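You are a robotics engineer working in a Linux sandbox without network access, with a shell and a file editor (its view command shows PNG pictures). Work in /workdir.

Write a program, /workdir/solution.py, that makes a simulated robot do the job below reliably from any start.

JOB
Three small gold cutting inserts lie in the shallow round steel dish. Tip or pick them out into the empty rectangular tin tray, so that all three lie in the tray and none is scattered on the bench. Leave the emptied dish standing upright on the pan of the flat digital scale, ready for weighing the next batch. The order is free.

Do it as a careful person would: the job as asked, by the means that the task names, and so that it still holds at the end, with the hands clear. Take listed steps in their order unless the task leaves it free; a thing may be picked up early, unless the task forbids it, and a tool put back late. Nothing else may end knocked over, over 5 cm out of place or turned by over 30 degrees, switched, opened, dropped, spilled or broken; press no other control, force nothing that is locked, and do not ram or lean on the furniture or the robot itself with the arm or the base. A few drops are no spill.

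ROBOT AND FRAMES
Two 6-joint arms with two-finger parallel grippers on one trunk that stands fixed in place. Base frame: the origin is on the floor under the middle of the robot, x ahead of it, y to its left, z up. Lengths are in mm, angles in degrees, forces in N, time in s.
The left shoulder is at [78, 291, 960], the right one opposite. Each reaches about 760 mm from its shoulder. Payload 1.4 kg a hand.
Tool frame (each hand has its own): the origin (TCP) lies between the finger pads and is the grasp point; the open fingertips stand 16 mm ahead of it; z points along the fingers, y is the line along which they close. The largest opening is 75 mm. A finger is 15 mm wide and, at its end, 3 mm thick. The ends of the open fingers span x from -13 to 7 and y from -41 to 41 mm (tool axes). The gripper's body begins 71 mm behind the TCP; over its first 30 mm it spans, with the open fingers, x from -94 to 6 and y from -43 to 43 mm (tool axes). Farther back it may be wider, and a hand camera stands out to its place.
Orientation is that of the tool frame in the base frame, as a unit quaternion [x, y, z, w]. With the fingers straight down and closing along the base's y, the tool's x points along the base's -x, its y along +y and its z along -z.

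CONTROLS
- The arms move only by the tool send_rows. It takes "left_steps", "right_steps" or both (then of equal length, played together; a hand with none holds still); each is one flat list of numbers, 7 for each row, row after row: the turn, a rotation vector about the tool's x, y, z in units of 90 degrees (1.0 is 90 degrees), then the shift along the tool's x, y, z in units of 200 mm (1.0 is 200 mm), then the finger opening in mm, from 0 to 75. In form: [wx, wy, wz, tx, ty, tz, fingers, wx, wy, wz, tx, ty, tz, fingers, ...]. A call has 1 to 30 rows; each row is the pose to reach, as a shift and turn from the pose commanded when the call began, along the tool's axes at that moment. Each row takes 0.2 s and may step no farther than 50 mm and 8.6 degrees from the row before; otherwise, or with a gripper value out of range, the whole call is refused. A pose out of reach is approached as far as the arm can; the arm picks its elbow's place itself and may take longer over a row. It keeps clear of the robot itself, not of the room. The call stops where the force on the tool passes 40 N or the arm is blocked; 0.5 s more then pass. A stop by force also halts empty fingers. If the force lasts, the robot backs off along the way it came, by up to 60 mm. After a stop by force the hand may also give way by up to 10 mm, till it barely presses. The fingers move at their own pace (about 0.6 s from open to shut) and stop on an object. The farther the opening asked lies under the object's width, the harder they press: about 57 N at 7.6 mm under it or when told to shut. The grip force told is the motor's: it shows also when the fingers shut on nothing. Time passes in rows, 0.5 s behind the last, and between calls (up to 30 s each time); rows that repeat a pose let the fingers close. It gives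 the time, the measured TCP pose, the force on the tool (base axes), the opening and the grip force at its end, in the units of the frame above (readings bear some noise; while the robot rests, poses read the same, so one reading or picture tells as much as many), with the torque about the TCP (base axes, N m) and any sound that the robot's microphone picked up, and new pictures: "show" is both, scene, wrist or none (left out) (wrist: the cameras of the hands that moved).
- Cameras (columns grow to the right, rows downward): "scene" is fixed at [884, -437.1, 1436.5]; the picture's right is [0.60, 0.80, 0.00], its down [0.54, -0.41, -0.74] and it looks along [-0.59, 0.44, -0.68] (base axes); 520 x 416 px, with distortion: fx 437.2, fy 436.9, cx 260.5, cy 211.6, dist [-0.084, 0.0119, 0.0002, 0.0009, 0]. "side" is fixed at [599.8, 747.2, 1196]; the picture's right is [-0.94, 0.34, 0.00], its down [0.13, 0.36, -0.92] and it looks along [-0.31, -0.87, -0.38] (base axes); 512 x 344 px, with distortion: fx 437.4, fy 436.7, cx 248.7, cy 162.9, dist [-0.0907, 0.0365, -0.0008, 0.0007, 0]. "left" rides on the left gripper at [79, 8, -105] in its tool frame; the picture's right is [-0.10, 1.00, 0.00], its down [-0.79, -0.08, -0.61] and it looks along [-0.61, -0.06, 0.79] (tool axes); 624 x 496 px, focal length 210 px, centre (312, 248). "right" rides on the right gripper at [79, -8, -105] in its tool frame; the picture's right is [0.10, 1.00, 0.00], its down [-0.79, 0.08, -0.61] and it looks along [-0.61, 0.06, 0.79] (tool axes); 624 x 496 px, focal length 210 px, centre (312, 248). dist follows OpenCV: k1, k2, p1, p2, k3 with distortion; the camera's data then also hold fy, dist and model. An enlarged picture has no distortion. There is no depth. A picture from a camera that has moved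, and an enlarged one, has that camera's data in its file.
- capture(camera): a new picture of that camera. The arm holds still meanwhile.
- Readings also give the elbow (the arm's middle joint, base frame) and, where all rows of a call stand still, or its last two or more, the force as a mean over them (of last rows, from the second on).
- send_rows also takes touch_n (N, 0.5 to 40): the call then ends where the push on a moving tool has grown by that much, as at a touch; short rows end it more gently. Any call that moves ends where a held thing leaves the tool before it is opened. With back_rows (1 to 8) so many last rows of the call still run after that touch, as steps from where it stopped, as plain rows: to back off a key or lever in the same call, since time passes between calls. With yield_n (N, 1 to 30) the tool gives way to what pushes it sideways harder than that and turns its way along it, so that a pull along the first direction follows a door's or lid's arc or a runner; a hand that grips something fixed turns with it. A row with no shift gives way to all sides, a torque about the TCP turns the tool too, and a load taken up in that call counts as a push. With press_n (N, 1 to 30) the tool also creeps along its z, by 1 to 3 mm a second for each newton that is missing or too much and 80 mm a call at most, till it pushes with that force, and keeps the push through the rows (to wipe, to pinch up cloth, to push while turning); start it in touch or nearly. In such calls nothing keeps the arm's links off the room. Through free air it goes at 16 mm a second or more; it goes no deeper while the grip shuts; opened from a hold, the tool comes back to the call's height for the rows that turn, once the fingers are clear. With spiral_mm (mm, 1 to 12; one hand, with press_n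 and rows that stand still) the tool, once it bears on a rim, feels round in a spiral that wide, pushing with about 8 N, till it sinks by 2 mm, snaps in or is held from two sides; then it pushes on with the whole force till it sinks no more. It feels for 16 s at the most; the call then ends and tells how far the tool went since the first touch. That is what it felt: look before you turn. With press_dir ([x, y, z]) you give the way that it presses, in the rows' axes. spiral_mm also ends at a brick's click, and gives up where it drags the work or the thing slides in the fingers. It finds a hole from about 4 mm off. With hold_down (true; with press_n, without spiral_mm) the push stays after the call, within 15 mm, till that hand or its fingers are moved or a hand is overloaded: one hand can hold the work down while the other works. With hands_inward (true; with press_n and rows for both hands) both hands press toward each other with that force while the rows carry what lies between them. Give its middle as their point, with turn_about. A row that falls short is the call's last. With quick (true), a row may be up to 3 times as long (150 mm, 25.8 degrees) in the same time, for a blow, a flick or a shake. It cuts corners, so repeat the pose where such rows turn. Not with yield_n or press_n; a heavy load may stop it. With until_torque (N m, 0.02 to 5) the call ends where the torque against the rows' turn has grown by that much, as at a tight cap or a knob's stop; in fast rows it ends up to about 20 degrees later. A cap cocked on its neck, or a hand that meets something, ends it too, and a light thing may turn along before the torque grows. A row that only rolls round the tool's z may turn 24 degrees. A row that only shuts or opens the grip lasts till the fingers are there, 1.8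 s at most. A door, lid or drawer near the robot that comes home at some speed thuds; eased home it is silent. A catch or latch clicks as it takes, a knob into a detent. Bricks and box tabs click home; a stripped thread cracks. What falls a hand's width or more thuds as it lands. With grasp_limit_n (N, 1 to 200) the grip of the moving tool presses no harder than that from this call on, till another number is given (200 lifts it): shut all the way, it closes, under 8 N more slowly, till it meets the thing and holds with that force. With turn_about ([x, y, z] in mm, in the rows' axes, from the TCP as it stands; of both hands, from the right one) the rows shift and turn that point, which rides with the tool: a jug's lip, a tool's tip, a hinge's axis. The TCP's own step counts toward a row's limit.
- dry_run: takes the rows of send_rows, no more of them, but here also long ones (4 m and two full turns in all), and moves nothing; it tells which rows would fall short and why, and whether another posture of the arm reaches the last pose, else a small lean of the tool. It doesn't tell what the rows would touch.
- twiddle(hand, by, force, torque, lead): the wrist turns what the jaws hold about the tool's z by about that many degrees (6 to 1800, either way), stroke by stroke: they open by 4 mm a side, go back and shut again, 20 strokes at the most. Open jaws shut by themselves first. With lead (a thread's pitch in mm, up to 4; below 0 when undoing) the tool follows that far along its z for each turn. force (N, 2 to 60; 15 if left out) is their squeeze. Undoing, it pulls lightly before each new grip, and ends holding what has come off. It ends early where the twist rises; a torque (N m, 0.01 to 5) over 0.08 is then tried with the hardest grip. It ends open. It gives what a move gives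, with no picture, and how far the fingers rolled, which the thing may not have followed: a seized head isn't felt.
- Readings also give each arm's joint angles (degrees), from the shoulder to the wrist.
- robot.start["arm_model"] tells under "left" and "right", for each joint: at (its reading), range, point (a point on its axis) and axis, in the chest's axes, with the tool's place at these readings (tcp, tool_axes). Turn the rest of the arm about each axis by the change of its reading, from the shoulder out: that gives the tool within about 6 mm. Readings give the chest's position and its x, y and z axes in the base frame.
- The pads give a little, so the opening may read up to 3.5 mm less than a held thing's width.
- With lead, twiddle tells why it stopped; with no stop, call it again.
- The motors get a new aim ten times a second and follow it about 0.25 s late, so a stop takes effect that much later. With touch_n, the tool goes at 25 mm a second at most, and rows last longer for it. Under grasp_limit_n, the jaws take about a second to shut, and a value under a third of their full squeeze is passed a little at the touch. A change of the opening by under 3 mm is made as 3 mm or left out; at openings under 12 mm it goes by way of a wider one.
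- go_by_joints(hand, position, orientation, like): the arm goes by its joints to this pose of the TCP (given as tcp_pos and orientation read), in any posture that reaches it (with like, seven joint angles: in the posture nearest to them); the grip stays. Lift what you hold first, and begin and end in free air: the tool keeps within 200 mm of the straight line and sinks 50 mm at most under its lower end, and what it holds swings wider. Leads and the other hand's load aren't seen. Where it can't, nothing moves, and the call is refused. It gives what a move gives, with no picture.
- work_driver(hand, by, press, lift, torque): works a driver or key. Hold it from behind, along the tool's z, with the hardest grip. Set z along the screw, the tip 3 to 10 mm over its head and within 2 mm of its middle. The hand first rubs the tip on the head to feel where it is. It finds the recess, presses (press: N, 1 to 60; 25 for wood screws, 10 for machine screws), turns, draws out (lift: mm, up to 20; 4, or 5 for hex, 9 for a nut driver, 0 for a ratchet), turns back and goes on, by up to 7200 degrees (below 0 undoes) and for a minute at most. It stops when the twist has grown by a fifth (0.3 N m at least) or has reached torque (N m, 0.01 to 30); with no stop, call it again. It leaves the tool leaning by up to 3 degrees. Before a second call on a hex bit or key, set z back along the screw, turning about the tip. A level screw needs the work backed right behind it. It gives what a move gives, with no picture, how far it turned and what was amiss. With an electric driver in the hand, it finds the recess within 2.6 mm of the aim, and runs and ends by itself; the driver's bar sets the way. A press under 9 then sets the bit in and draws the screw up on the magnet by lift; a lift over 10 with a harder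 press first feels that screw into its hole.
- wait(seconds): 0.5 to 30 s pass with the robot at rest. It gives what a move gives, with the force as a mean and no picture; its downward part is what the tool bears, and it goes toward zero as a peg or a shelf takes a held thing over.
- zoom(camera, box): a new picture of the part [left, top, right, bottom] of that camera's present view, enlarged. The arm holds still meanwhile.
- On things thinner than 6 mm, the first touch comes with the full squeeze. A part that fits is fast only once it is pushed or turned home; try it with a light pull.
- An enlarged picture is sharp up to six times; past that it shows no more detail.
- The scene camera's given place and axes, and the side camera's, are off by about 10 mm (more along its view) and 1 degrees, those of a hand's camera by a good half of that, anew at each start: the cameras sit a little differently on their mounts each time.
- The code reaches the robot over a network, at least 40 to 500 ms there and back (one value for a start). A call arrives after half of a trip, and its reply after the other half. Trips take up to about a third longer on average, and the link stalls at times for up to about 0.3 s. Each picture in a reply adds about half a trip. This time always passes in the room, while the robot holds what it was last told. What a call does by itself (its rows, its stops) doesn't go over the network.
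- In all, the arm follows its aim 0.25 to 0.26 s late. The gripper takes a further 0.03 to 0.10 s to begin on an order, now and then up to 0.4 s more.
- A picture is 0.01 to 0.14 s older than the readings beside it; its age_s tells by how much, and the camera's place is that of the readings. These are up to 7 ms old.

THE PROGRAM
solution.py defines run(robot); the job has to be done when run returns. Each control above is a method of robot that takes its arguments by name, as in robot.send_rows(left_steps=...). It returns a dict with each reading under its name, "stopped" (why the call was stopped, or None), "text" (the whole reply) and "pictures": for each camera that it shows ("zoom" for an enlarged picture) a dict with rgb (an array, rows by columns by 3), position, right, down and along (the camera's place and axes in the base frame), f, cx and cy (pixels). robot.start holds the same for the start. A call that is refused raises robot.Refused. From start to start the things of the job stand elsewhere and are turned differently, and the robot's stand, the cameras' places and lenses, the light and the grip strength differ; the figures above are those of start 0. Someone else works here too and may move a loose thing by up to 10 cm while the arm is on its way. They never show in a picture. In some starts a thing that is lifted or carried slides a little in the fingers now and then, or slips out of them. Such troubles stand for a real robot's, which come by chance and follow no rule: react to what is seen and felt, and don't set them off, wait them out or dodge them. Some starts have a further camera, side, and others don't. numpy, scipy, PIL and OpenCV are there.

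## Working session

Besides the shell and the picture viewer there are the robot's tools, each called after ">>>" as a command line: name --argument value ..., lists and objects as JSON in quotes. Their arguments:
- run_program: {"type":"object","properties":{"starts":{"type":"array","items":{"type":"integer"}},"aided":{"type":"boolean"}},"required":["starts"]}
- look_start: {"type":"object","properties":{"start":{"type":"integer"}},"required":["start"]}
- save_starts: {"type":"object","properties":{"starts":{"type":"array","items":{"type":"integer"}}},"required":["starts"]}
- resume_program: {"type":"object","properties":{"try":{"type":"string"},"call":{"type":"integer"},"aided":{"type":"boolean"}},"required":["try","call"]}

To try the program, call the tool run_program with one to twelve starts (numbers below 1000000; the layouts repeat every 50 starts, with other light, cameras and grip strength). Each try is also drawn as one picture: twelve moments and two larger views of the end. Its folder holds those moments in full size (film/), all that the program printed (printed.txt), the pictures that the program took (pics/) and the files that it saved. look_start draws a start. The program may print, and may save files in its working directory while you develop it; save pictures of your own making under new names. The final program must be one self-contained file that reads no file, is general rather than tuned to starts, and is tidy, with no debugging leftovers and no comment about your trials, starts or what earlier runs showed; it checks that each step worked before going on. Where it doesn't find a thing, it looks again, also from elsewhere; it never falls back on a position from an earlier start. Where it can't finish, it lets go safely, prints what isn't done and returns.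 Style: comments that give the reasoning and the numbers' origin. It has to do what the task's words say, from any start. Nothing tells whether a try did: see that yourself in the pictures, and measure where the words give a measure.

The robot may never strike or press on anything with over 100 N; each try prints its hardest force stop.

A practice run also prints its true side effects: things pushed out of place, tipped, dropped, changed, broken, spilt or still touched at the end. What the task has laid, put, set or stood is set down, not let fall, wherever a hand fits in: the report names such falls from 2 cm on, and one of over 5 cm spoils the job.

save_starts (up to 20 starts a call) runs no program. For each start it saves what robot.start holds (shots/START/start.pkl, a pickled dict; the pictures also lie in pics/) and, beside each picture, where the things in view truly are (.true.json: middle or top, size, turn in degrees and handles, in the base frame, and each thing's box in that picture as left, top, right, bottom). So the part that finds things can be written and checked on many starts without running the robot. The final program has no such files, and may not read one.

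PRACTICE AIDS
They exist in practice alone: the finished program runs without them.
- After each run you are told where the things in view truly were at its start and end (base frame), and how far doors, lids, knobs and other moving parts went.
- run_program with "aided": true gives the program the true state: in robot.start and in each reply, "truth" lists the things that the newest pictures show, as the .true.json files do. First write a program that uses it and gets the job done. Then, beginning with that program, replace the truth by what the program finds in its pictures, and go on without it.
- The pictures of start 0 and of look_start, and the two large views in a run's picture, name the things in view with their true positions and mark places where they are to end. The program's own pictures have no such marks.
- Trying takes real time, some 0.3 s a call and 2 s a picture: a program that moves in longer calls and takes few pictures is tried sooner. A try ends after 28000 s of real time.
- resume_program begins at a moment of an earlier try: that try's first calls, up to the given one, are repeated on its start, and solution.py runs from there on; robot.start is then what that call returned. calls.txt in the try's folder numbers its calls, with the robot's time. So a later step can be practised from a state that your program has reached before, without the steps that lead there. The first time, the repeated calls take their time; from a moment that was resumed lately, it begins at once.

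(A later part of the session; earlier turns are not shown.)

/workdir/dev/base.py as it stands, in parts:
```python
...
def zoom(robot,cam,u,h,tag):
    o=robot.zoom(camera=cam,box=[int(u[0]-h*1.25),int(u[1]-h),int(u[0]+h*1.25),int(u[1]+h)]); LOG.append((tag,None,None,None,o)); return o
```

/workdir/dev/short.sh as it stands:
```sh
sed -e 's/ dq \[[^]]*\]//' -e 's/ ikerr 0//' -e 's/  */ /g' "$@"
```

```bash
cd /workdir; sh dev/short.sh runs/008_start10/out.txt | sed -n 3,17p; for f in runs/008*/out.txt; do echo $f $(grep -h '^close' $f | sed 's/.* w //') '|' $(grep -h TOUCH $f | sed -e 's/.* \([0-9.]*\) *\] floor \([0-9]*\).*/\1-\2/'); done; sh dev/short.sh runs/008_start4/out.txt | tail -18
```

```text
lean 20
hover 15 goal [415. 52. 838.] err [ 0.2 -1.6 -0. ] F [-5.7 -5.7 -0.1] w 36.0
dn 4 goal [415. 52. 826.] err [3.1 2.8 3.6] F [-3.9 -4.8 0.2] w 36.0
dn 5 goal [412.8 50. 814. ] err [-0.9 0.4 -0.3] F [-2.8 -1.2 -0.1] w 36.0 ikerr 1
dn 5 goal [415. 51.1 802. ] err [-0.1 2.1 2.3] F [-3.5 -3. 0.8] w 36.0
dn 3 goal [415.1 50.2 798.7] err [1.7 1.9 5.2] F [-0.1 -0.3 2.6] w 36.0
dn 3 goal [415.1 50.2 795.7] err [1.7 2.1 7.4] F [-4.2 -3.3 3.2] w 36.0
TOUCH [416.7 52.4 803.1] floor 794
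close tip [415.5 53. 803.9] F [-0.9 -0.1 3.5] w 0.0
lift 7 goal [415.5 53. 842. ] err [-4.5 -2.7 -6. ] F [ 0. -0.1 -2.4] w 0.0 ikerr 1
tray 15 goal [ 414.9 -225.5 838. ] err [-0.1 0.3 0.5] F [ 6.5 1.2 -0.7] w 0.0
dn 4 goal [ 414.9 -225.5 826.5] err [-3. -1.6 -3.2] F [-2.6 0. 0.1] w 0.0
dn 4 goal [ 417. -224.4 814.5] err [-0.9 -0.7 -1.3] F [-7. -1.5 1.6] w 0.0
dn 5 goal [ 416.2 -224.7 802.5] err [ 0.7 -1.1 -0.4] F [-3.2 -0.4 2.3] w 0.0
dn 5 goal [ 414.8 -224.5 790.5] err [2.6 0.6 1.5] F [-1.5 -0.8 1.3] w 0.0
runs/008_start10/out.txt 0.0 11.2 11.2 5.0 | 803.1-794 -783 800.3-794 788.3-783 801.2-794 788.6-783 836.6-830
runs/008_start12/out.txt 11.4 11.4 11.0 4.2 | 799.6-794 786.8-783 798.9-794 786.9-783 800.7-794 789.1-783 829.8-826
runs/008_start16/out.txt 11.3 11.4 11.3 4.0 | 799.2-794 -783 798.8-794 787.8-783 799.3-794 786.3-783 829.6-826
runs/008_start17/out.txt 11.3 11.3 11.3 4.8 | 796.5-794 -783 795.4-794 783.2-783 795.4-794 783.5-783 831.6-826
runs/008_start21/out.txt 11.2 11.2 11.2 4.6 | 798.5-794 -783 797.3-794 786.2-783 800.7-794 787.2-783 836.9-828
runs/008_start27/out.txt 11.3 11.3 11.2 4.5 | 799.2-794 786.8-783 798.1-794 786.9-783 798.7-794 786.9-783 839.1-828
runs/008_start4/out.txt 11.3 11.2 11.3 4.7 | 797.2-794 785.5-783 -794 785.9-783 797.6-794 785.9-783 835.2-834
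runs/008_start51/out.txt 11.2 11.2 11.2 4.6 | 803.3-794 -783 801.5-794 789.1-783 807.1-794 791.5-783 833.3-827
runs/008_start6/out.txt 11.6 11.2 11.6 3.7 | 797.9-794 784.3-783 796.9-794 784.2-783 797.7-794 784.5-783 839.1-826
runs/008_start8/out.txt 11.5 11.5 11.3 3.5 | 798.7-794 788.7-783 797.6-794 786.1-783 797.9-794 786.6-783 829.2-828
rim 4 goal [519.5 -12.2 825. ] err [ 4.6 -3.2 6.6] F [0.5 0.2 0.6] w 36.0
rim 7 goal [519.5 -12.2 805. ] err [-0.5 -0.8 0.9] F [-12.8 6.4 0.5] w 36.2 ikerr 1
close tip [518.4 -26.3 816.8] F [-5. 2.3 2.5] w 4.7
lift 10 goal [518.4 -26.3 852.8] err [ -8.1 8.7 -19.1] F [ 4.8 -1.9 -3.3] w 4.5 ikerr 1
lift2 6 goal [526.5 -35. 871.9] err [ -2.9 6.9 -16.7] F [ 3.7 -0.9 -4.3] w 4.5 ikerr 2
overscale 21 goal [486.9 197.4 871.9] err [ -4.9 6. -11.4] F [ 6.4 -1.2 -4.2] w 4.5
dn 6 goal [486.9 197.4 848.6] err [-5.5 5.1 -7.6] F [-1.5 1.2 -1.6] w 4.5
dn 3 goal [490.7 193.9 845.6] err [-5.4 5.4 -5. ] F [-8.4 2.1 -0.6] w 4.5 ikerr 1
dn 3 goal [490.7 193.9 842.6] err [-5.2 5.3 -2.3] F [-1.8 1.1 -0.1] w 4.5
dn 2 goal [490.7 193.9 839.6] err [-4.8 5.6 -0.3] F [-4.9 2.1 1.3] w 4.5
dn 2 goal [490.7 193.9 836.6] err [-4.4 5.8 2.2] F [-2.1 1.8 4. ] w 4.7
dn 2 goal [490.7 193.9 833.6] err [-3.4 5.7 4.3] F [-4.4 3.9 3.7] w 4.7
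dn 3 goal [490.7 193.9 830.6] err [-3.8 6. 5.5] F [-2.5 1.6 4.3] w 4.7
dn 3 goal [490.7 192.1 827.6] err [-3. 7.6 7.6] F [-5.5 4.8 6.1] w 4.7
TOUCH [487.7 199.8 835.2] floor 834.791966356554
open tip [489.1 194.9 823.2] F [-2.9 1.3 -0.4] w 29.7
up 7 goal [489.1 194.9 873.2] err [0.3 2. 0.5] F [ 4.5 -0.9 -0.4] w 29.7 ikerr 1
survey2 8 goal [422.5 131.2 970. ] err [-0.3 -0.1 -0.4] F [ 0.8 0.6 -2.3] w 59.8
```

```bash
cd /workdir; python3 - <<'E'
import glob,cv2,numpy as np
ims=[]
for d in sorted(glob.glob('runs/008_*')):
    f=[f for f in sorted(glob.glob(d+'/pics/*zoom.png'))][-1]
    ims.append(cv2.resize(cv2.imread(f),(384,256)))
cv2.imwrite('view/a.png',np.vstack([np.hstack(ims[i:i+5]) for i in (0,5)]))
E
```

```text
(no output)
```

View /workdir/view/a.png

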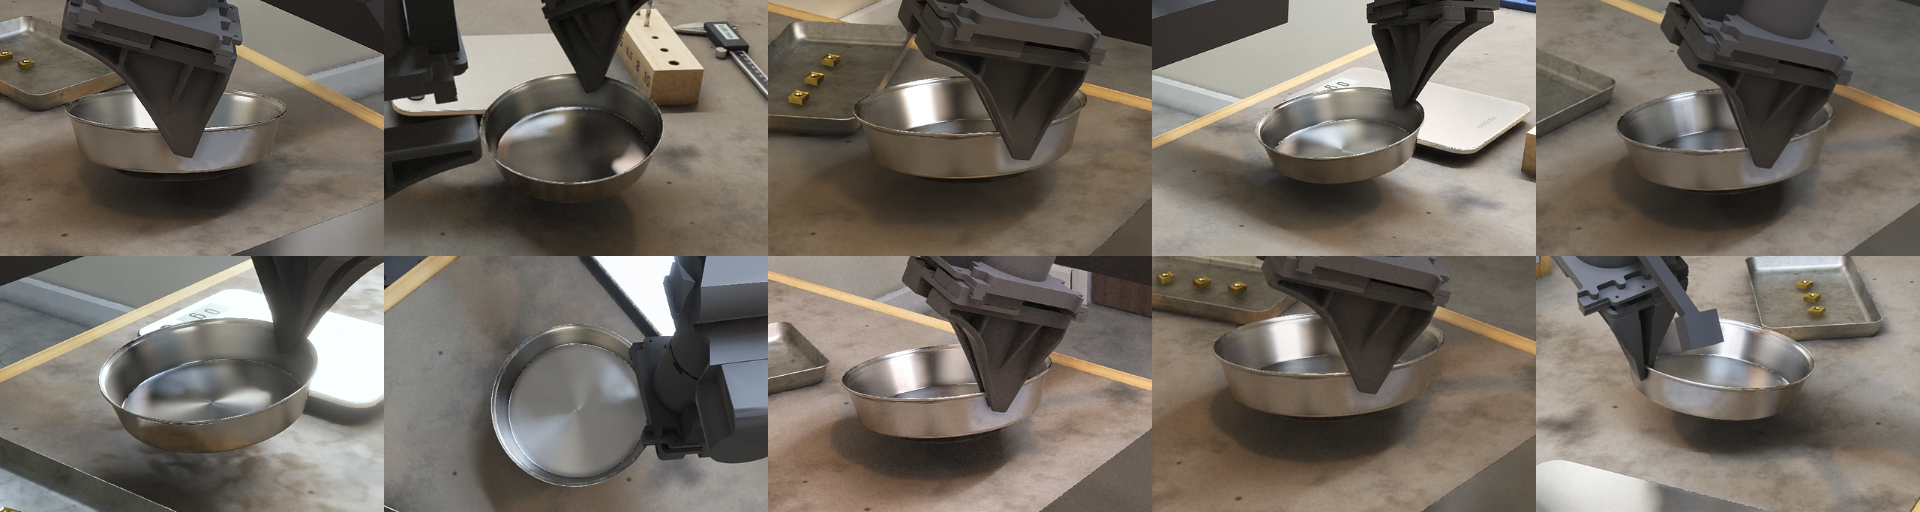

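```bash
cd /workdir; ls; ls dev runs view | head -150; cat dev/arm1.py
```

```text
dev
pics
runs
shots
solution.py
src
start0
view
dev:
arm1.py
base.py
camfit.py
collect.py
kin.py
mont.py
sheet.py
short.sh
summ.py
truth.py
vis0.py

runs:
003_start0
004_start0
005_start1
005_start7
006_start1
006_start2
007_start1
007_start2
007_start3
007_start5
008_start10
008_start12
008_start16
008_start17
008_start21
008_start27
008_start4
008_start51
008_start6
008_start8

view:
a.png
m1.png
m2.png
m3.png
import numpy as np, pickle
from scipy.spatial.transform import Rotation
np.set_printoptions(precision=1,suppress=True,linewidth=200)
TIP=np.array([0,0,16.])
def turn(v): return Rotation.from_rotvec(v,degrees=True).as_matrix()
def turn_of(R): return Rotation.from_matrix(R).as_rotvec(degrees=True)
def attitude(heading,lean,cant=0): return turn([0,0,heading])@turn([cant,0,0])@turn([0,-lean,0])@np.diag([-1.,1,-1])
LOG=[]
class Arm:
    def __init__(self,robot,side):
        self.robot,self.side=robot,side
        m=robot.start['arm_model'][side]
        self.real=[i for i,(lo,hi) in enumerate(m['range']) if hi>lo]
        self.home,self.range,self.points,self.axes=(np.array(m[k])[self.real] for k in('at','range','point','axis'))
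        chest=np.array(robot.start['chest position']); self.points=self.points+chest
        self.R0=np.array(m['tool_axes']).T; self.R0=Rotation.from_matrix(self.R0).as_matrix(); self.tip0=m['tcp']+chest+self.R0@TIP
        self.read(robot.start); self.aim=self.goal=self.edge=self.q.copy(); self.way=np.zeros(6,int); self.opening=75
        slack=np.array([.15,.7,.5,.35,.2,.2]); self.lag=np.array([-slack,slack]); self.goalR=self.R
    def read(self,o):
        s=self.side; self.o=o
        self.q=np.array(o[s+'_joint angles'])[self.real]; self.R=Rotation.from_quat(o[s+'_orientation']).as_matrix()
        self.tip=o[s+'_tcp_pos']+self.R@TIP; self.width=o[s+'_width']; self.force=np.array(o[s+'_contact_force'])
    def forward(self,q):
        R,t,A,P=np.eye(3),np.zeros(3),[],[]
        for axis,point,Q in zip(self.axes,self.points,turn(self.axes*(q-self.home)[:,None])):
            A.append(R@axis);P.append(R@point+t); t,R=t+R@(point-Q@point),R@Q
        tip=R@self.tip0+t
        return tip,R@self.R0,np.hstack([np.cross(A,tip-np.array(P)),200*np.array(A)]).T
    def inverse(self,tip,R,q=None,fine=False):
        q=self.q if q is None else q; w=np.repeat([1,0.1 if fine else 1],3); free=np.array([1,1,not fine,1,1,1])
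        for _ in range(40):
            p,Q,J=self.forward(q); e=w*np.r_[tip-p,200*np.radians(turn_of(R@Q.T))]; J=J*w[:,None]*free
            dq=np.degrees(np.linalg.solve(J.T@J+30*np.eye(6),J.T@e))
            if np.abs(dq).max()<0.003: break
            q=q+dq*min(1,20/np.abs(dq).max())
            q=np.clip(q,self.range[:,0]+2,self.range[:,1]-2); q[2]=max(q[2],26)
        return q,np.linalg.norm(e)
    def bearing(self,p): return np.degrees(np.arctan2(p[1]-self.points[0,1],p[0]-self.points[0,0]))
    def lean_for(self,pts,heading,cant=0,least=20):
        for lean in range(least,52,2):
            r=[self.inverse(np.array(p),attitude(heading,lean,cant),self.home) for p in pts]
            if all(e<1 and q[2]>38 and q[3]<84 for q,e in r): break
        return lean
    def send(self,path,tag='',**kw):
        p0,R0,_=self.forward(self.aim); c0=p0-R0@TIP; rows=[]
        for q in path:
            p,R,_=self.forward(q); rows+=[*turn_of(R0.T@R)/90,*R0.T@(p-R@TIP-c0)/200,self.opening]
        o=self.robot.send_rows(**{self.side+'_steps':[float(x) for x in rows]},**kw)
        self.read(o); self.aim=path[-1]
        if o['stopped'] or 'out of reach' in o['text']: print('STOP',o['text']); self.aim=self.goal=self.edge=self.q.copy()
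        LOG.append((tag,self.side,o))
        return o
    def move(self,tip,R=None,opening=None,pace=20,learn=True,fine=False,tag='',**kw):
        if fine: self.goal=self.goal.copy(); self.goal[2]=self.q[2]
        p0,R0,_=self.forward(self.goal); R=R0 if R is None else R; tip=np.array(tip,float)
        if opening is not None: self.opening=opening
        d=tip-p0; rv=turn_of(R@R0.T)
        n=int(min(24,max(np.linalg.norm(d)/pace,np.linalg.norm(rv)/(pace/5))))+2
        q=self.goal; lead=self.aim-self.goal; path=[]; q0=self.q
        for i in range(1,30):
            s=(1-np.cos(np.pi*min(1,i/n)))/2
            q,e=self.inverse(p0+s*d,turn(s*rv)@R0,q,fine)
            flip=((q-self.edge)*(2*self.way-1)<-0.12)&[1,1,not fine,1,1,1]; self.way=np.where(flip,1-self.way,self.way)
            self.edge=np.where((q-self.edge)*(2*self.way-1)>0,q,self.edge)
            want=self.lag[self.way,range(6)]
            if fine: want[2]=lead[2]
            lead=lead+np.clip(want-lead,-0.6,0.6)
            path.append(np.clip(q+lead,self.range[:,0]+.3,self.range[:,1]-.3))
            if i>=n and np.allclose(lead,want): break
        self.goal=q
        o=self.send(path,tag,**kw)
        if learn:
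            for j in range(6):
                if (self.q[j]-q0[j])*(2*self.way[j]-1)>1: self.lag[self.way[j],j]+=0.3*(self.aim[j]-self.q[j]-self.lag[self.way[j],j])
        print(tag,len(path),'goal',tip,'err',self.tip-tip,'dq',self.q-q,'F',self.force,'w',self.width,'ikerr %.0f'%e)
        return o
    def lower(self,xy,floor,tag='dn',load=False):
        goal=self.tip.copy(); hist=[]; goal[:2]=xy[:2]
        while goal[2]>floor-25:
            z=self.tip[2]; step=max(3,min(12,(z-floor-7)))
            goal=goal+[0,0,-step]
            self.move(goal,pace=4,learn=False,fine=True,tag=tag); behind=self.tip[2]-goal[2]; hist.append((goal[2],self.tip[2]))
            if z-self.tip[2]>0.5*step: goal[:2]+=0.7*(xy[:2]-self.tip[:2])
            if load:
                if behind>6 and self.force[2]>3.5: print('TOUCH',self.tip,'floor',floor); return True
            elif any(g-goal[2]>5.5 and t-self.tip[2]<1.5 for g,t in hist): print('TOUCH',self.tip,'floor',floor); return True
        print('NO TOUCH')
        return False
    def grip(self,opening,tag='',**kw):
        self.opening=opening; o=self.send([self.aim]*3,tag,**kw); print(tag,'tip',self.tip,'F',self.force,'w',self.width); return o
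```

```bash
cd /workdir; cat dev/collect.py; cat dev/vis0.py; cat dev/camfit.py; cat dev/truth.py; cat dev/sheet.py
```

```text
def unit(a): return np.array([np.cos(np.radians(a)),np.sin(np.radians(a)),0])
def run(robot):
  def shot(a,tag,box=None):
    o=robot.zoom(camera=a.side,box=box) if box else robot.capture(camera=a.side)
    LOG.append((tag,a.side,{**a.o,**o})); return o
  def find(o,n,k='centre'): return [t for t in o['truth'] if t['name']==n and k in t]
  try:
    LOG.append(('start','',robot.start))
    a=Arm(robot,'right'); b=Arm(robot,'left')
    def survey(a,h,tag,r=400,z=970,lean=24):
        p=a.points[0]+r*unit(h); p[2]=z
        return a.move(p,attitude(h,lean),opening=60,show='wrist',tag=tag)
    b.move([300,350,980],attitude(5,10))
    o=survey(a,18,'survey')
    shot(a,'tips',[222,180,402,323])
    d=np.array(find(o,'steel parts dish')[0]['centre']); tr=find(o,'tin tray')[0]; t=np.array(tr['centre'])
    ins=[np.array(i['centre']) for i in find(o,'carbide turning insert')]
    for k,i in enumerate(ins):
        az=50; h=np.array([i[0],i[1],838]); l=a.lean_for([h+[0,0,8]],az); print('lean',l)
        a.move(h,attitude(az,l),opening=36,tag='hover')
        o=shot(a,'hoverz',[162,30,462,268])
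        now=[np.array(x['centre']) for x in find(o,'carbide turning insert')]
        if now: i=min(now,key=lambda x:np.linalg.norm(x-i))
        a.lower(i,794)
        shot(a,'lowz',[242,175,382,286])
        a.grip(0,tag='close',grasp_limit_n=20)
        a.move([*a.tip[:2],842],pace=8,fine=True,tag='lift')
        if k==0: shot(a,'heldz',[242,175,382,286])
        ya=tr['yaw']; g=t+(k-1)*35*unit(ya); g[2]=838; az=a.bearing(g)
        o=a.move(g,attitude(az,a.lean_for([g],az)),show='wrist',tag='tray')
        if find(o,'tin tray'):
            tr=find(o,'tin tray')[0]; t=np.array(tr['centre']); g=t+(k-1)*35*unit(tr['yaw'])
        a.lower(g,783)
        a.move(a.tip+[0,0,1],learn=False,fine=True,tag='relieve')
        a.grip(22,tag='open')
        a.move([*a.tip[:2],845],pace=10,fine=True,tag='up')
    survey(a,18,'survey2')
    a.move([300,-350,980],attitude(-5,10))
    o=survey(b,-25,'survey')
    shot(b,'tips',[222,180,402,323])
    d=np.array(find(o,'steel parts dish')[0]['centre']); pan=np.array(find(o,'parts scale pan','top')[0]['top'])
    az=b.bearing(d)+7; g=d+70*unit(az+90); g[2]=805
    l=b.lean_for([g+[0,0,45]],az,-10); R=attitude(az,l,-10); print('lean',l)
    b.move(g+[0,0,40],R,opening=36,show='wrist',tag='rimhover')
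    b.move(g+[0,0,20],pace=6,fine=True,tag='rim'); b.move(g,pace=6,fine=True,tag='rim')
    shot(b,'rimlow')
    b.grip(0,tag='close',grasp_limit_n=200)
    z0=b.tip[2]
    w=b.tip+[0,0,36]; b.move(w,pace=6,fine=True,learn=False,tag='lift'); sag=w-b.tip; b.move(w+sag,pace=6,fine=True,learn=False,tag='lift2',show='wrist')
    P=robot.start['pictures']['side']; v=d+[0,0,30]-P['position']; u=[P['cx']+P['f']*v@P['right']/(v@P['along']),P['cy']+P['f']*v@P['down']/(v@P['along'])]
    robot.zoom(camera='side',box=[int(u[0]-75),int(u[1]-50),int(u[0]+75),int(u[1]+50)])
    az2=b.bearing(pan)+7; g2=pan+70*unit(az2+90); g2[2]=z0+36+sag[2]
    b.move(g2,attitude(az2,l,-10),pace=12,learn=False,show='wrist',tag='overscale')
    b.lower(g2,z0+18,load=True)
    b.grip(30,tag='open')
    b.move(b.tip+[0,0,50],pace=8,fine=True,tag='up',show='wrist')
    survey(b,-25,'survey2')
  finally:
    pickle.dump(LOG,open('log.pkl','wb'))

_run=run
def run(robot):
    import sys,io
    old=sys.stdout; sys.stdout=buf=io.StringIO()
    try: _run(robot)
    finally:
        sys.stdout=old; open('out.txt','w').write(buf.getvalue())
import numpy as np, cv2, pickle
from scipy.spatial.transform import Rotation as Ro
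from scipy.ndimage import map_coordinates
np.set_printoptions(precision=1,suppress=True,linewidth=200)
def rot(v): return Ro.from_rotvec(v,degrees=True).as_matrix()
class View:
    def __init__(s,pic):
        s.rgb=pic['rgb']; s.pos=np.array(pic['position'],float); s.A=np.array([pic['right'],pic['down'],pic['along']],float)
        s.f=np.array([pic['f'],pic.get('fy',pic['f'])]); s.c=np.array([pic['cx'],pic['cy']]); s.k=np.array(pic.get('dist',[0]*5),float)
    def project(s,P,pos=None,A=None):
        d=(P-(s.pos if pos is None else pos))@(s.A if A is None else A).T; z=np.maximum(d[...,2:],1); x=d[...,:2]/z
        r2=np.minimum((x*x).sum(-1,keepdims=True),1.5)
        return x*(1+s.k[0]*r2+s.k[1]*r2*r2)*s.f+s.c-0.5
    def plan(s,c,half,z,res):
        g=np.arange(-half,half+res/2,res); X,Y=np.meshgrid(c[0]+g,c[1]+g,indexing='ij')
        uv=s.project(np.stack([X,Y,np.full_like(X,z)],-1)).astype(np.float32)
        return cv2.remap(s.rgb,uv[...,0],uv[...,1],cv2.INTER_CUBIC)
def rrect(L,W,r,step=4):
    pts=[]
    for k,(a,b) in enumerate([(L/2,W/2),(W/2,L/2)]*2):
        n=max(1,int(2*(b-r)/step)); s=[(a,t) for t in np.linspace(-(b-r),b-r,n,endpoint=False)] if b-r>0.1 else []
        m=max(1,int(r*np.pi/2/step)); s+=[(a-r+r*np.cos(t),b-r+r*np.sin(t)) for t in np.linspace(0,np.pi/2,m,endpoint=False)]
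        pts+=list(np.array(s)@rot([0,0,90*k])[:2,:2].T)
    return np.array(pts)
def place(o,x,y,yaw,z): return np.c_[o@rot([0,0,yaw])[:2,:2].T+[x,y],np.full(len(o),z)]
def grads(rgb,sig):
    L=np.log(cv2.GaussianBlur(rgb.astype(np.float32).mean(2),(0,0),sig)+12)
    return cv2.Sobel(L,cv2.CV_32F,1,0,ksize=3)/8,cv2.Sobel(L,cv2.CV_32F,0,1,ksize=3)/8
def samp(im,uv): return map_coordinates(im,[uv[...,1],uv[...,0]],order=1,mode='nearest')
def fit(G,model,x,sd,ok,Rs=(12,8,5,3,2,1.5)):
    x=np.array(x,float); x0=x.copy(); sd=np.array(sd,float)
    for R in Rs:
      for it in range(2):
        u,u2=model(x); t=u2-u; t/=np.linalg.norm(t,axis=1,keepdims=True)+1e-9; n=t[:,::-1]*[1,-1]
        m=ok(u); s=np.linspace(-R,R,int(4*R)+1); q=u[:,None]+s[None,:,None]*n[:,None]
        gx,gy=samp(G[0],q),samp(G[1],q); gn=np.abs(gx*n[:,:1]+gy*n[:,1:]); gt=np.abs(gx*t[:,:1]+gy*t[:,1:])
        e=np.maximum(gn-gt,0); e=e/(e+0.03)
        k=np.argmax(e*np.exp(-0.5*(s/R)**2),1); d=s[k]; w=e[np.arange(len(k)),k]*m
        J=np.stack([((model(x+np.eye(len(x))[i]*sd[i]*0.01)[0]-u)*n).sum(1)/0.01 for i in range(len(x))],1)
        dx=np.zeros(len(x))
        for _ in range(4):
            W=w/(1+((d-J@dx)/(0.35*R))**2)
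            dx=np.linalg.solve(J.T@(J*W[:,None])+np.eye(len(x)),J.T@(W*d)-(x-x0)/sd)
        x+=dx*sd
    return x,(e[:,len(s)//2-1:len(s)//2+2].max(1)*m).sum()/max(m.sum(),1),m.mean()
import sys; sys.path.insert(0,'dev')
from vis0 import *
def truthmodel(T,names):
    S={'steel parts dish':(rrect(148,148,74),822),'tin tray':(rrect(190,115,12),798),'parts scale':(rrect(170,220,18),798)}
    P=[];Q=[]
    for t in T:
        if t['name'] in names and 'centre' in t:
            o,z=S[t['name']]; p=place(o,*t['centre'][:2],t['yaw'],z); P.append(p); Q.append(p+0.05*(np.roll(p,-1,0)-np.roll(p,1,0)))
    return np.vstack(P),np.vstack(Q)
def camfit(p,T,N=40):
    v=View(p); P,Q=truthmodel(T,['steel parts dish','tin tray','parts scale']); G=grads(v.rgb,1.0)
    def model(x):
        A=v.A@rot(x[3:]).T
        return v.project(P,v.pos+x[:3],A),v.project(Q,v.pos+x[:3],A)
    ok=lambda u:(u[:,0]>3)&(u[:,0]<620)&(u[:,1]>3)&((u[:,1]<215)|((abs(u[:,0]-312)>150)&(u[:,1]<300)))
    rng=np.random.default_rng(0); best=None
    for i in range(N):
        x0=rng.normal(size=6)*[5,5,5,2.5,2.5,2.5] if best is None or i<N//2 else best[0]+rng.normal(size=6)*[3,3,3,1,1,1]
        r=fit(G,model,x0,[8,8,8,4,4,4],ok)
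        if best is None or r[1]>best[1]: best=r
    im=np.ascontiguousarray(v.rgb[:,:,::-1])
    for u in model(best[0])[0]:
        if abs(u).max()<2000: cv2.circle(im,tuple(int(round(a)) for a in u),0,(0,0,255),-1)
    return v,best,im
if __name__=='__main__':
    L=pickle.load(open(sys.argv[1]+'/log.pkl','rb')); out=[]
    for tag,_,_,_,o in L:
        if 'right_orientation' in o: last=o
        else: o={**last,**o}
        if tag in('sv_tray','sv_dish','hover','sv_scale','sv_dishL','rimhover','sv_tray2','low') and o.get('pictures'):
            for c,p in o['pictures'].items():
                v,(x,sc,fr),im=camfit(p,o['truth']); R=Ro.from_quat(o[c+'_orientation']).as_matrix()
                Rt=rot(x[3:]); tipp=np.array(o[c+'_tcp_pos'])+R@[0,0,16]
                print(tag,c,'dpos',x[:3],'drot',x[3:],'| tool axes: dpos',R.T@x[:3],'drot',R.T@x[3:],'tip err',R.T@(v.pos+x[:3]+Rt@(tipp-v.pos)-tipp),'%.2f %.2f'%(sc,fr)); out.append(im[:300])
    while len(out)%3: out.append(out[0]*0)
    cv2.imwrite('view/a.png',np.vstack([np.hstack(out[i:i+3]) for i in range(0,len(out),3)]))
import json,glob,pickle,os
def load(s):
    T={}
    for f in glob.glob(f'/workdir/shots/{s}/pics/*.true.json'):
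        for t in json.load(open(f))['things']:
            T[(t['name'],tuple(t.get('centre',t.get('top'))))]=t
    st=pickle.load(open(f'/workdir/shots/{s}/start.pkl','rb'))
    return st,list(T.values())
def get(T,name,key='centre'):
    return [t for t in T if t['name']==name and key in t]
import sys,cv2,numpy as np,os
out=sys.argv[1]; cols=int(sys.argv[2]); W=int(sys.argv[3]); H=int(W*0.8)
ims=[]
for f in sys.argv[4:]:
    a=cv2.imread(f); k=min(W/a.shape[1],H/a.shape[0]); a=cv2.resize(a,None,fx=k,fy=k,interpolation=cv2.INTER_AREA)[:H,:W]
    im=np.zeros((H,W,3),np.uint8); im[:a.shape[0],:a.shape[1]]=a
    t=os.path.basename(f)[:-4]
    if f.startswith('runs/'): t=f.split('/')[1].replace('_start',':')+' '+t
    cv2.putText(im,t,(5,16),0,0.5,(0,255,255),1); ims.append(im)
while len(ims)%cols: ims.append(ims[0]*0)
cv2.imwrite(out,np.vstack([np.hstack(ims[i:i+cols]) for i in range(0,len(ims),cols)]))
```

```bash
cd /workdir; cat > dev/data.py <<'EOF'
import pickle,glob,numpy as np,cv2
def runs(): return sorted(glob.glob('/workdir/runs/00[78]_*'))
def load(r): return pickle.load(open(r+'/log.pkl','rb'))
def pics(tag,side=None,rs=None):
    for r in rs or runs():
        for t,s,o in load(r):
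            if t==tag and (side is None or s==side) and o.get('pictures'):
                yield r.split('/')[-1].replace('_start',':'),s,o,(o['pictures'].get('zoom') or o['pictures'].get(s))
def sheet(ims,cols,out='/workdir/view/a.png',W=None):
    ims=[i for i in ims]
    if W: ims=[cv2.resize(i,(W,int(W*i.shape[0]/i.shape[1])),interpolation=cv2.INTER_AREA) for i in ims]
    while len(ims)%cols: ims.append(ims[0]*0)
    cv2.imwrite(out,np.vstack([np.hstack(ims[i:i+cols]) for i in range(0,len(ims),cols)]))
def lab(rgb,t):
    im=np.ascontiguousarray(rgb[:,:,::-1]); cv2.putText(im,t,(5,20),0,0.7,(0,255,255),2); return im
EOF
python3 -c "
import sys; sys.path.insert(0,'dev')
from data import *
sheet([lab(p['rgb'][:330],n) for n,s,o,p in pics('survey','right')],3,'view/a.png')
sheet([lab(p['rgb'],n) for n,s,o,p in pics('tips')],6,'view/b.png',320)
"
```

```text
(no output)
```

View /workdir/view/a.png

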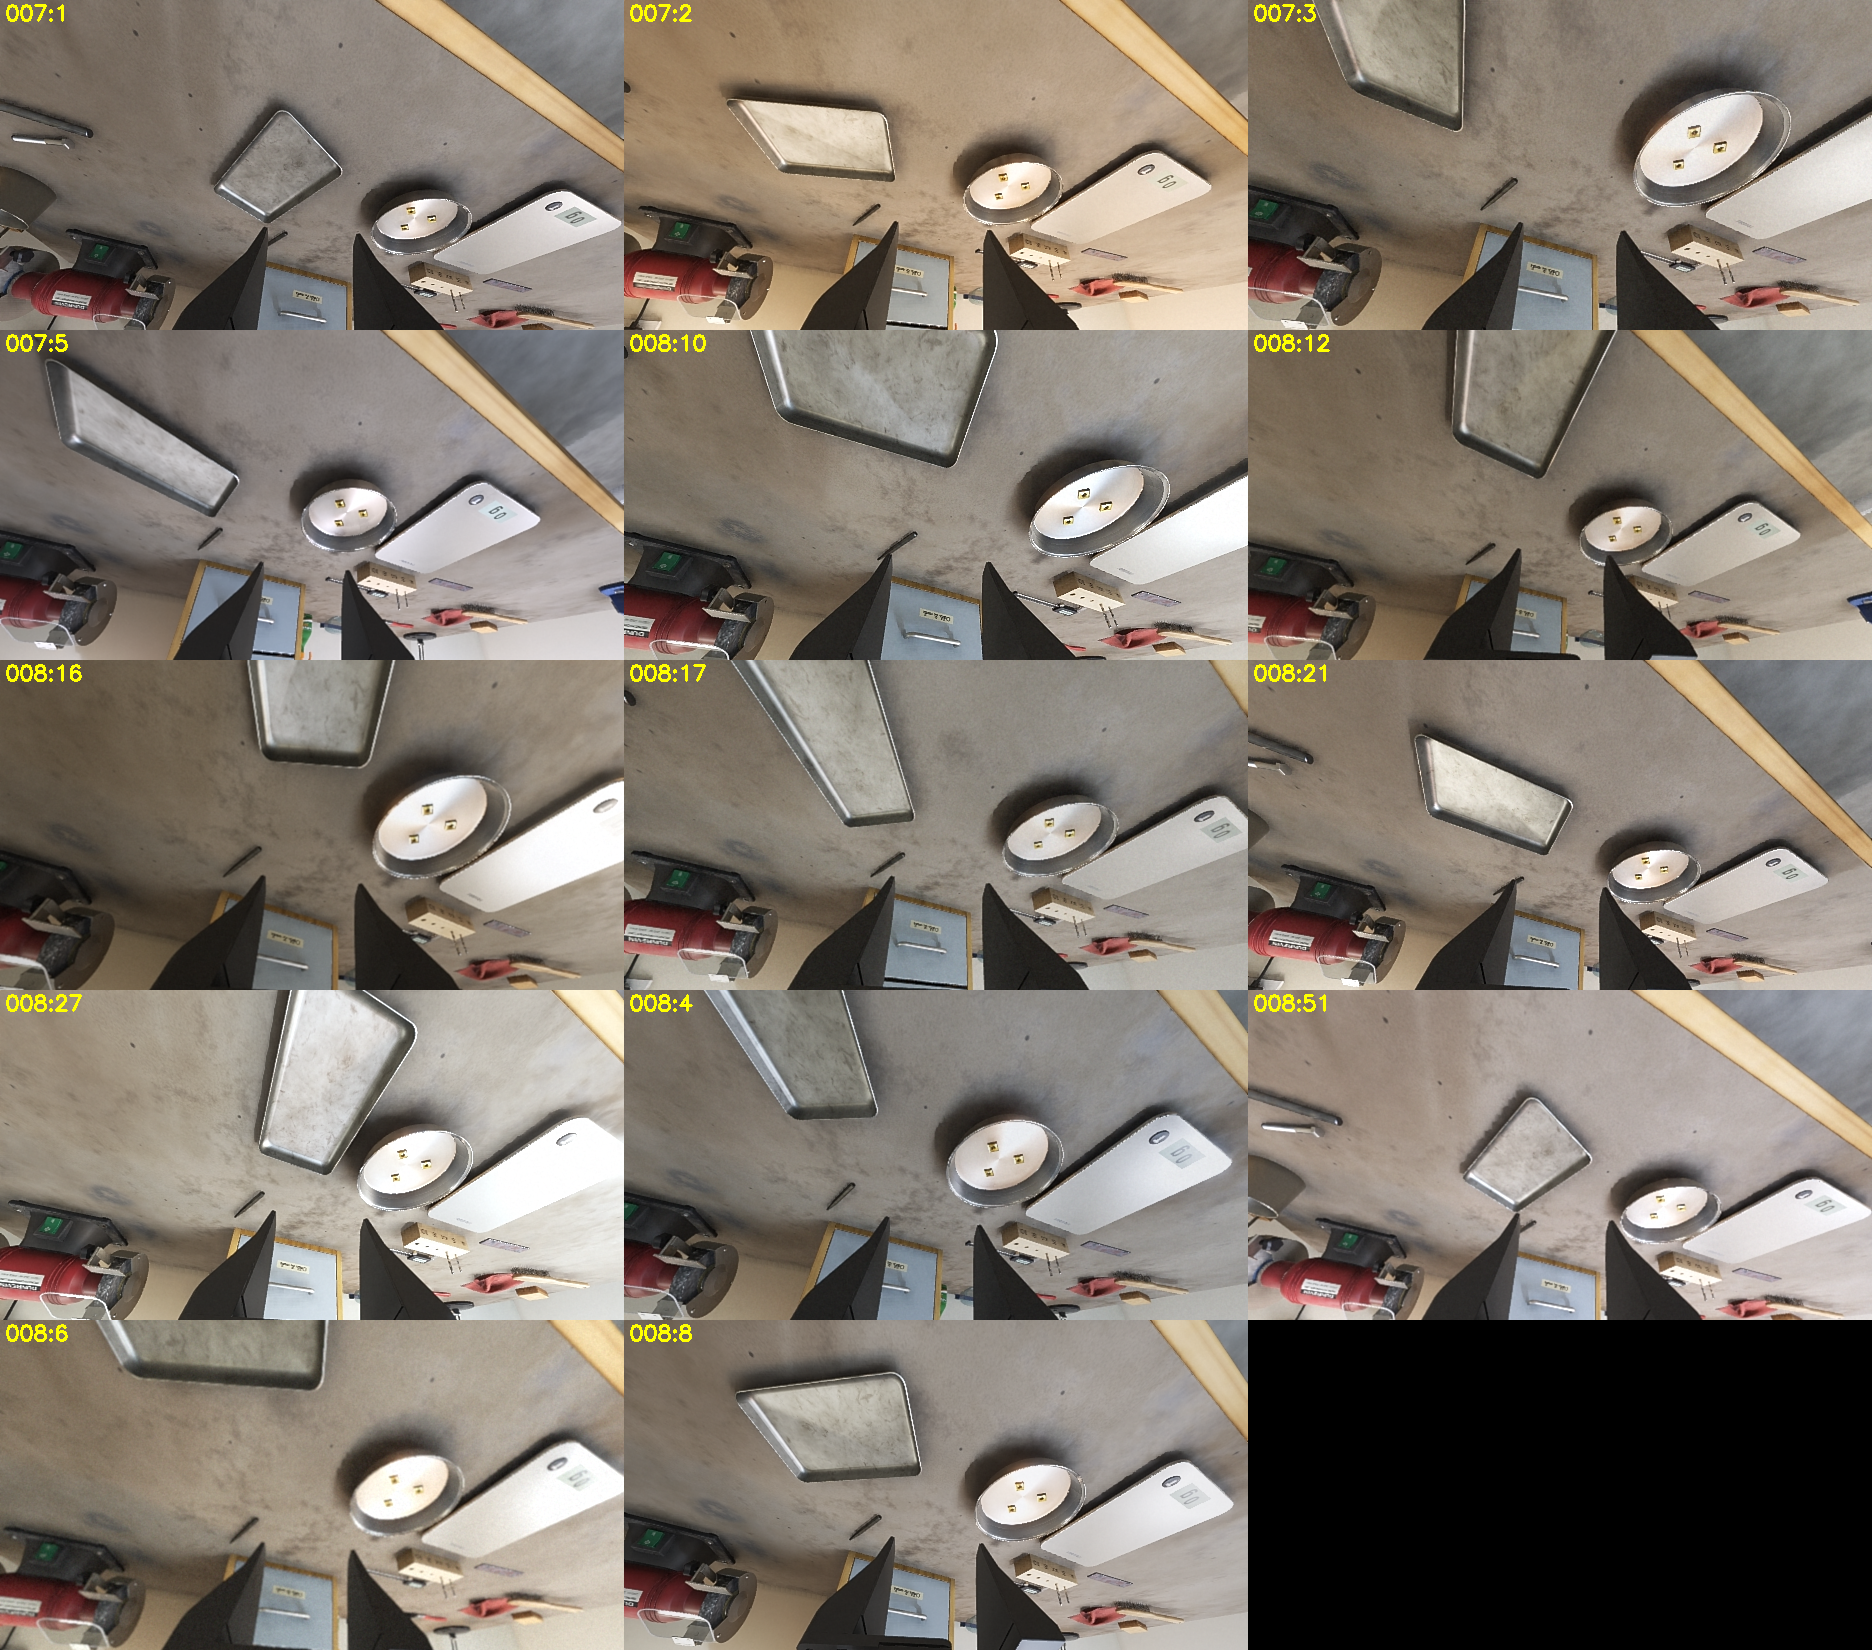

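View /workdir/view/b.png

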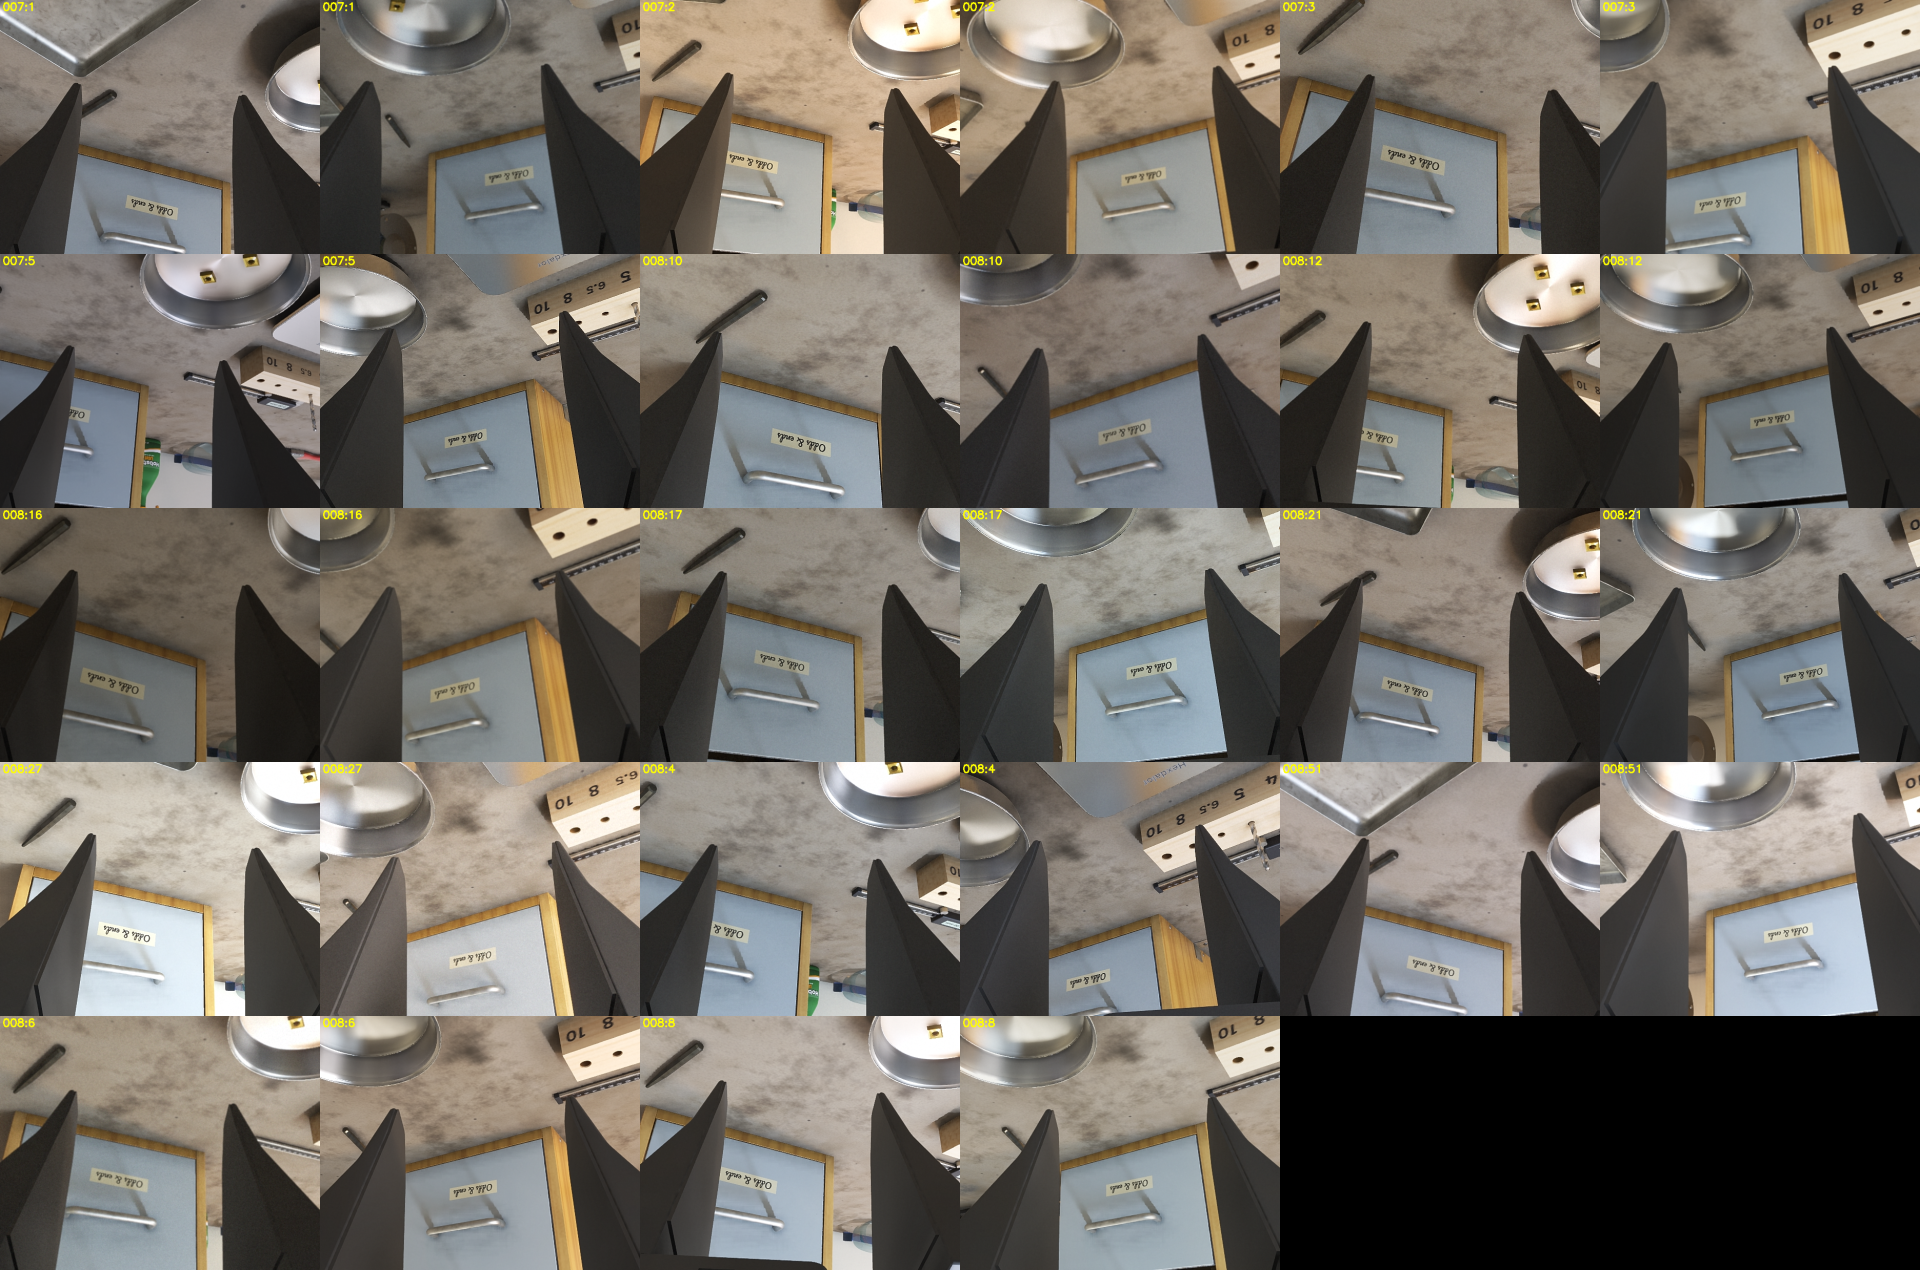

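```bash
cd /workdir; python3 -c "
import sys; sys.path.insert(0,'dev')
from data import *
sheet([lab(p['rgb'],n) for n,s,o,p in pics('hoverz')][::2],6,'view/a.png',312)
sheet([lab(p['rgb'],n) for n,s,o,p in pics('lowz')][::2],6,'view/b.png',312)
sheet([lab(p['rgb'][:330],n) for n,s,o,p in pics('survey','left')],4,'view/c.png',468)
"
```

```text
(no output)
```

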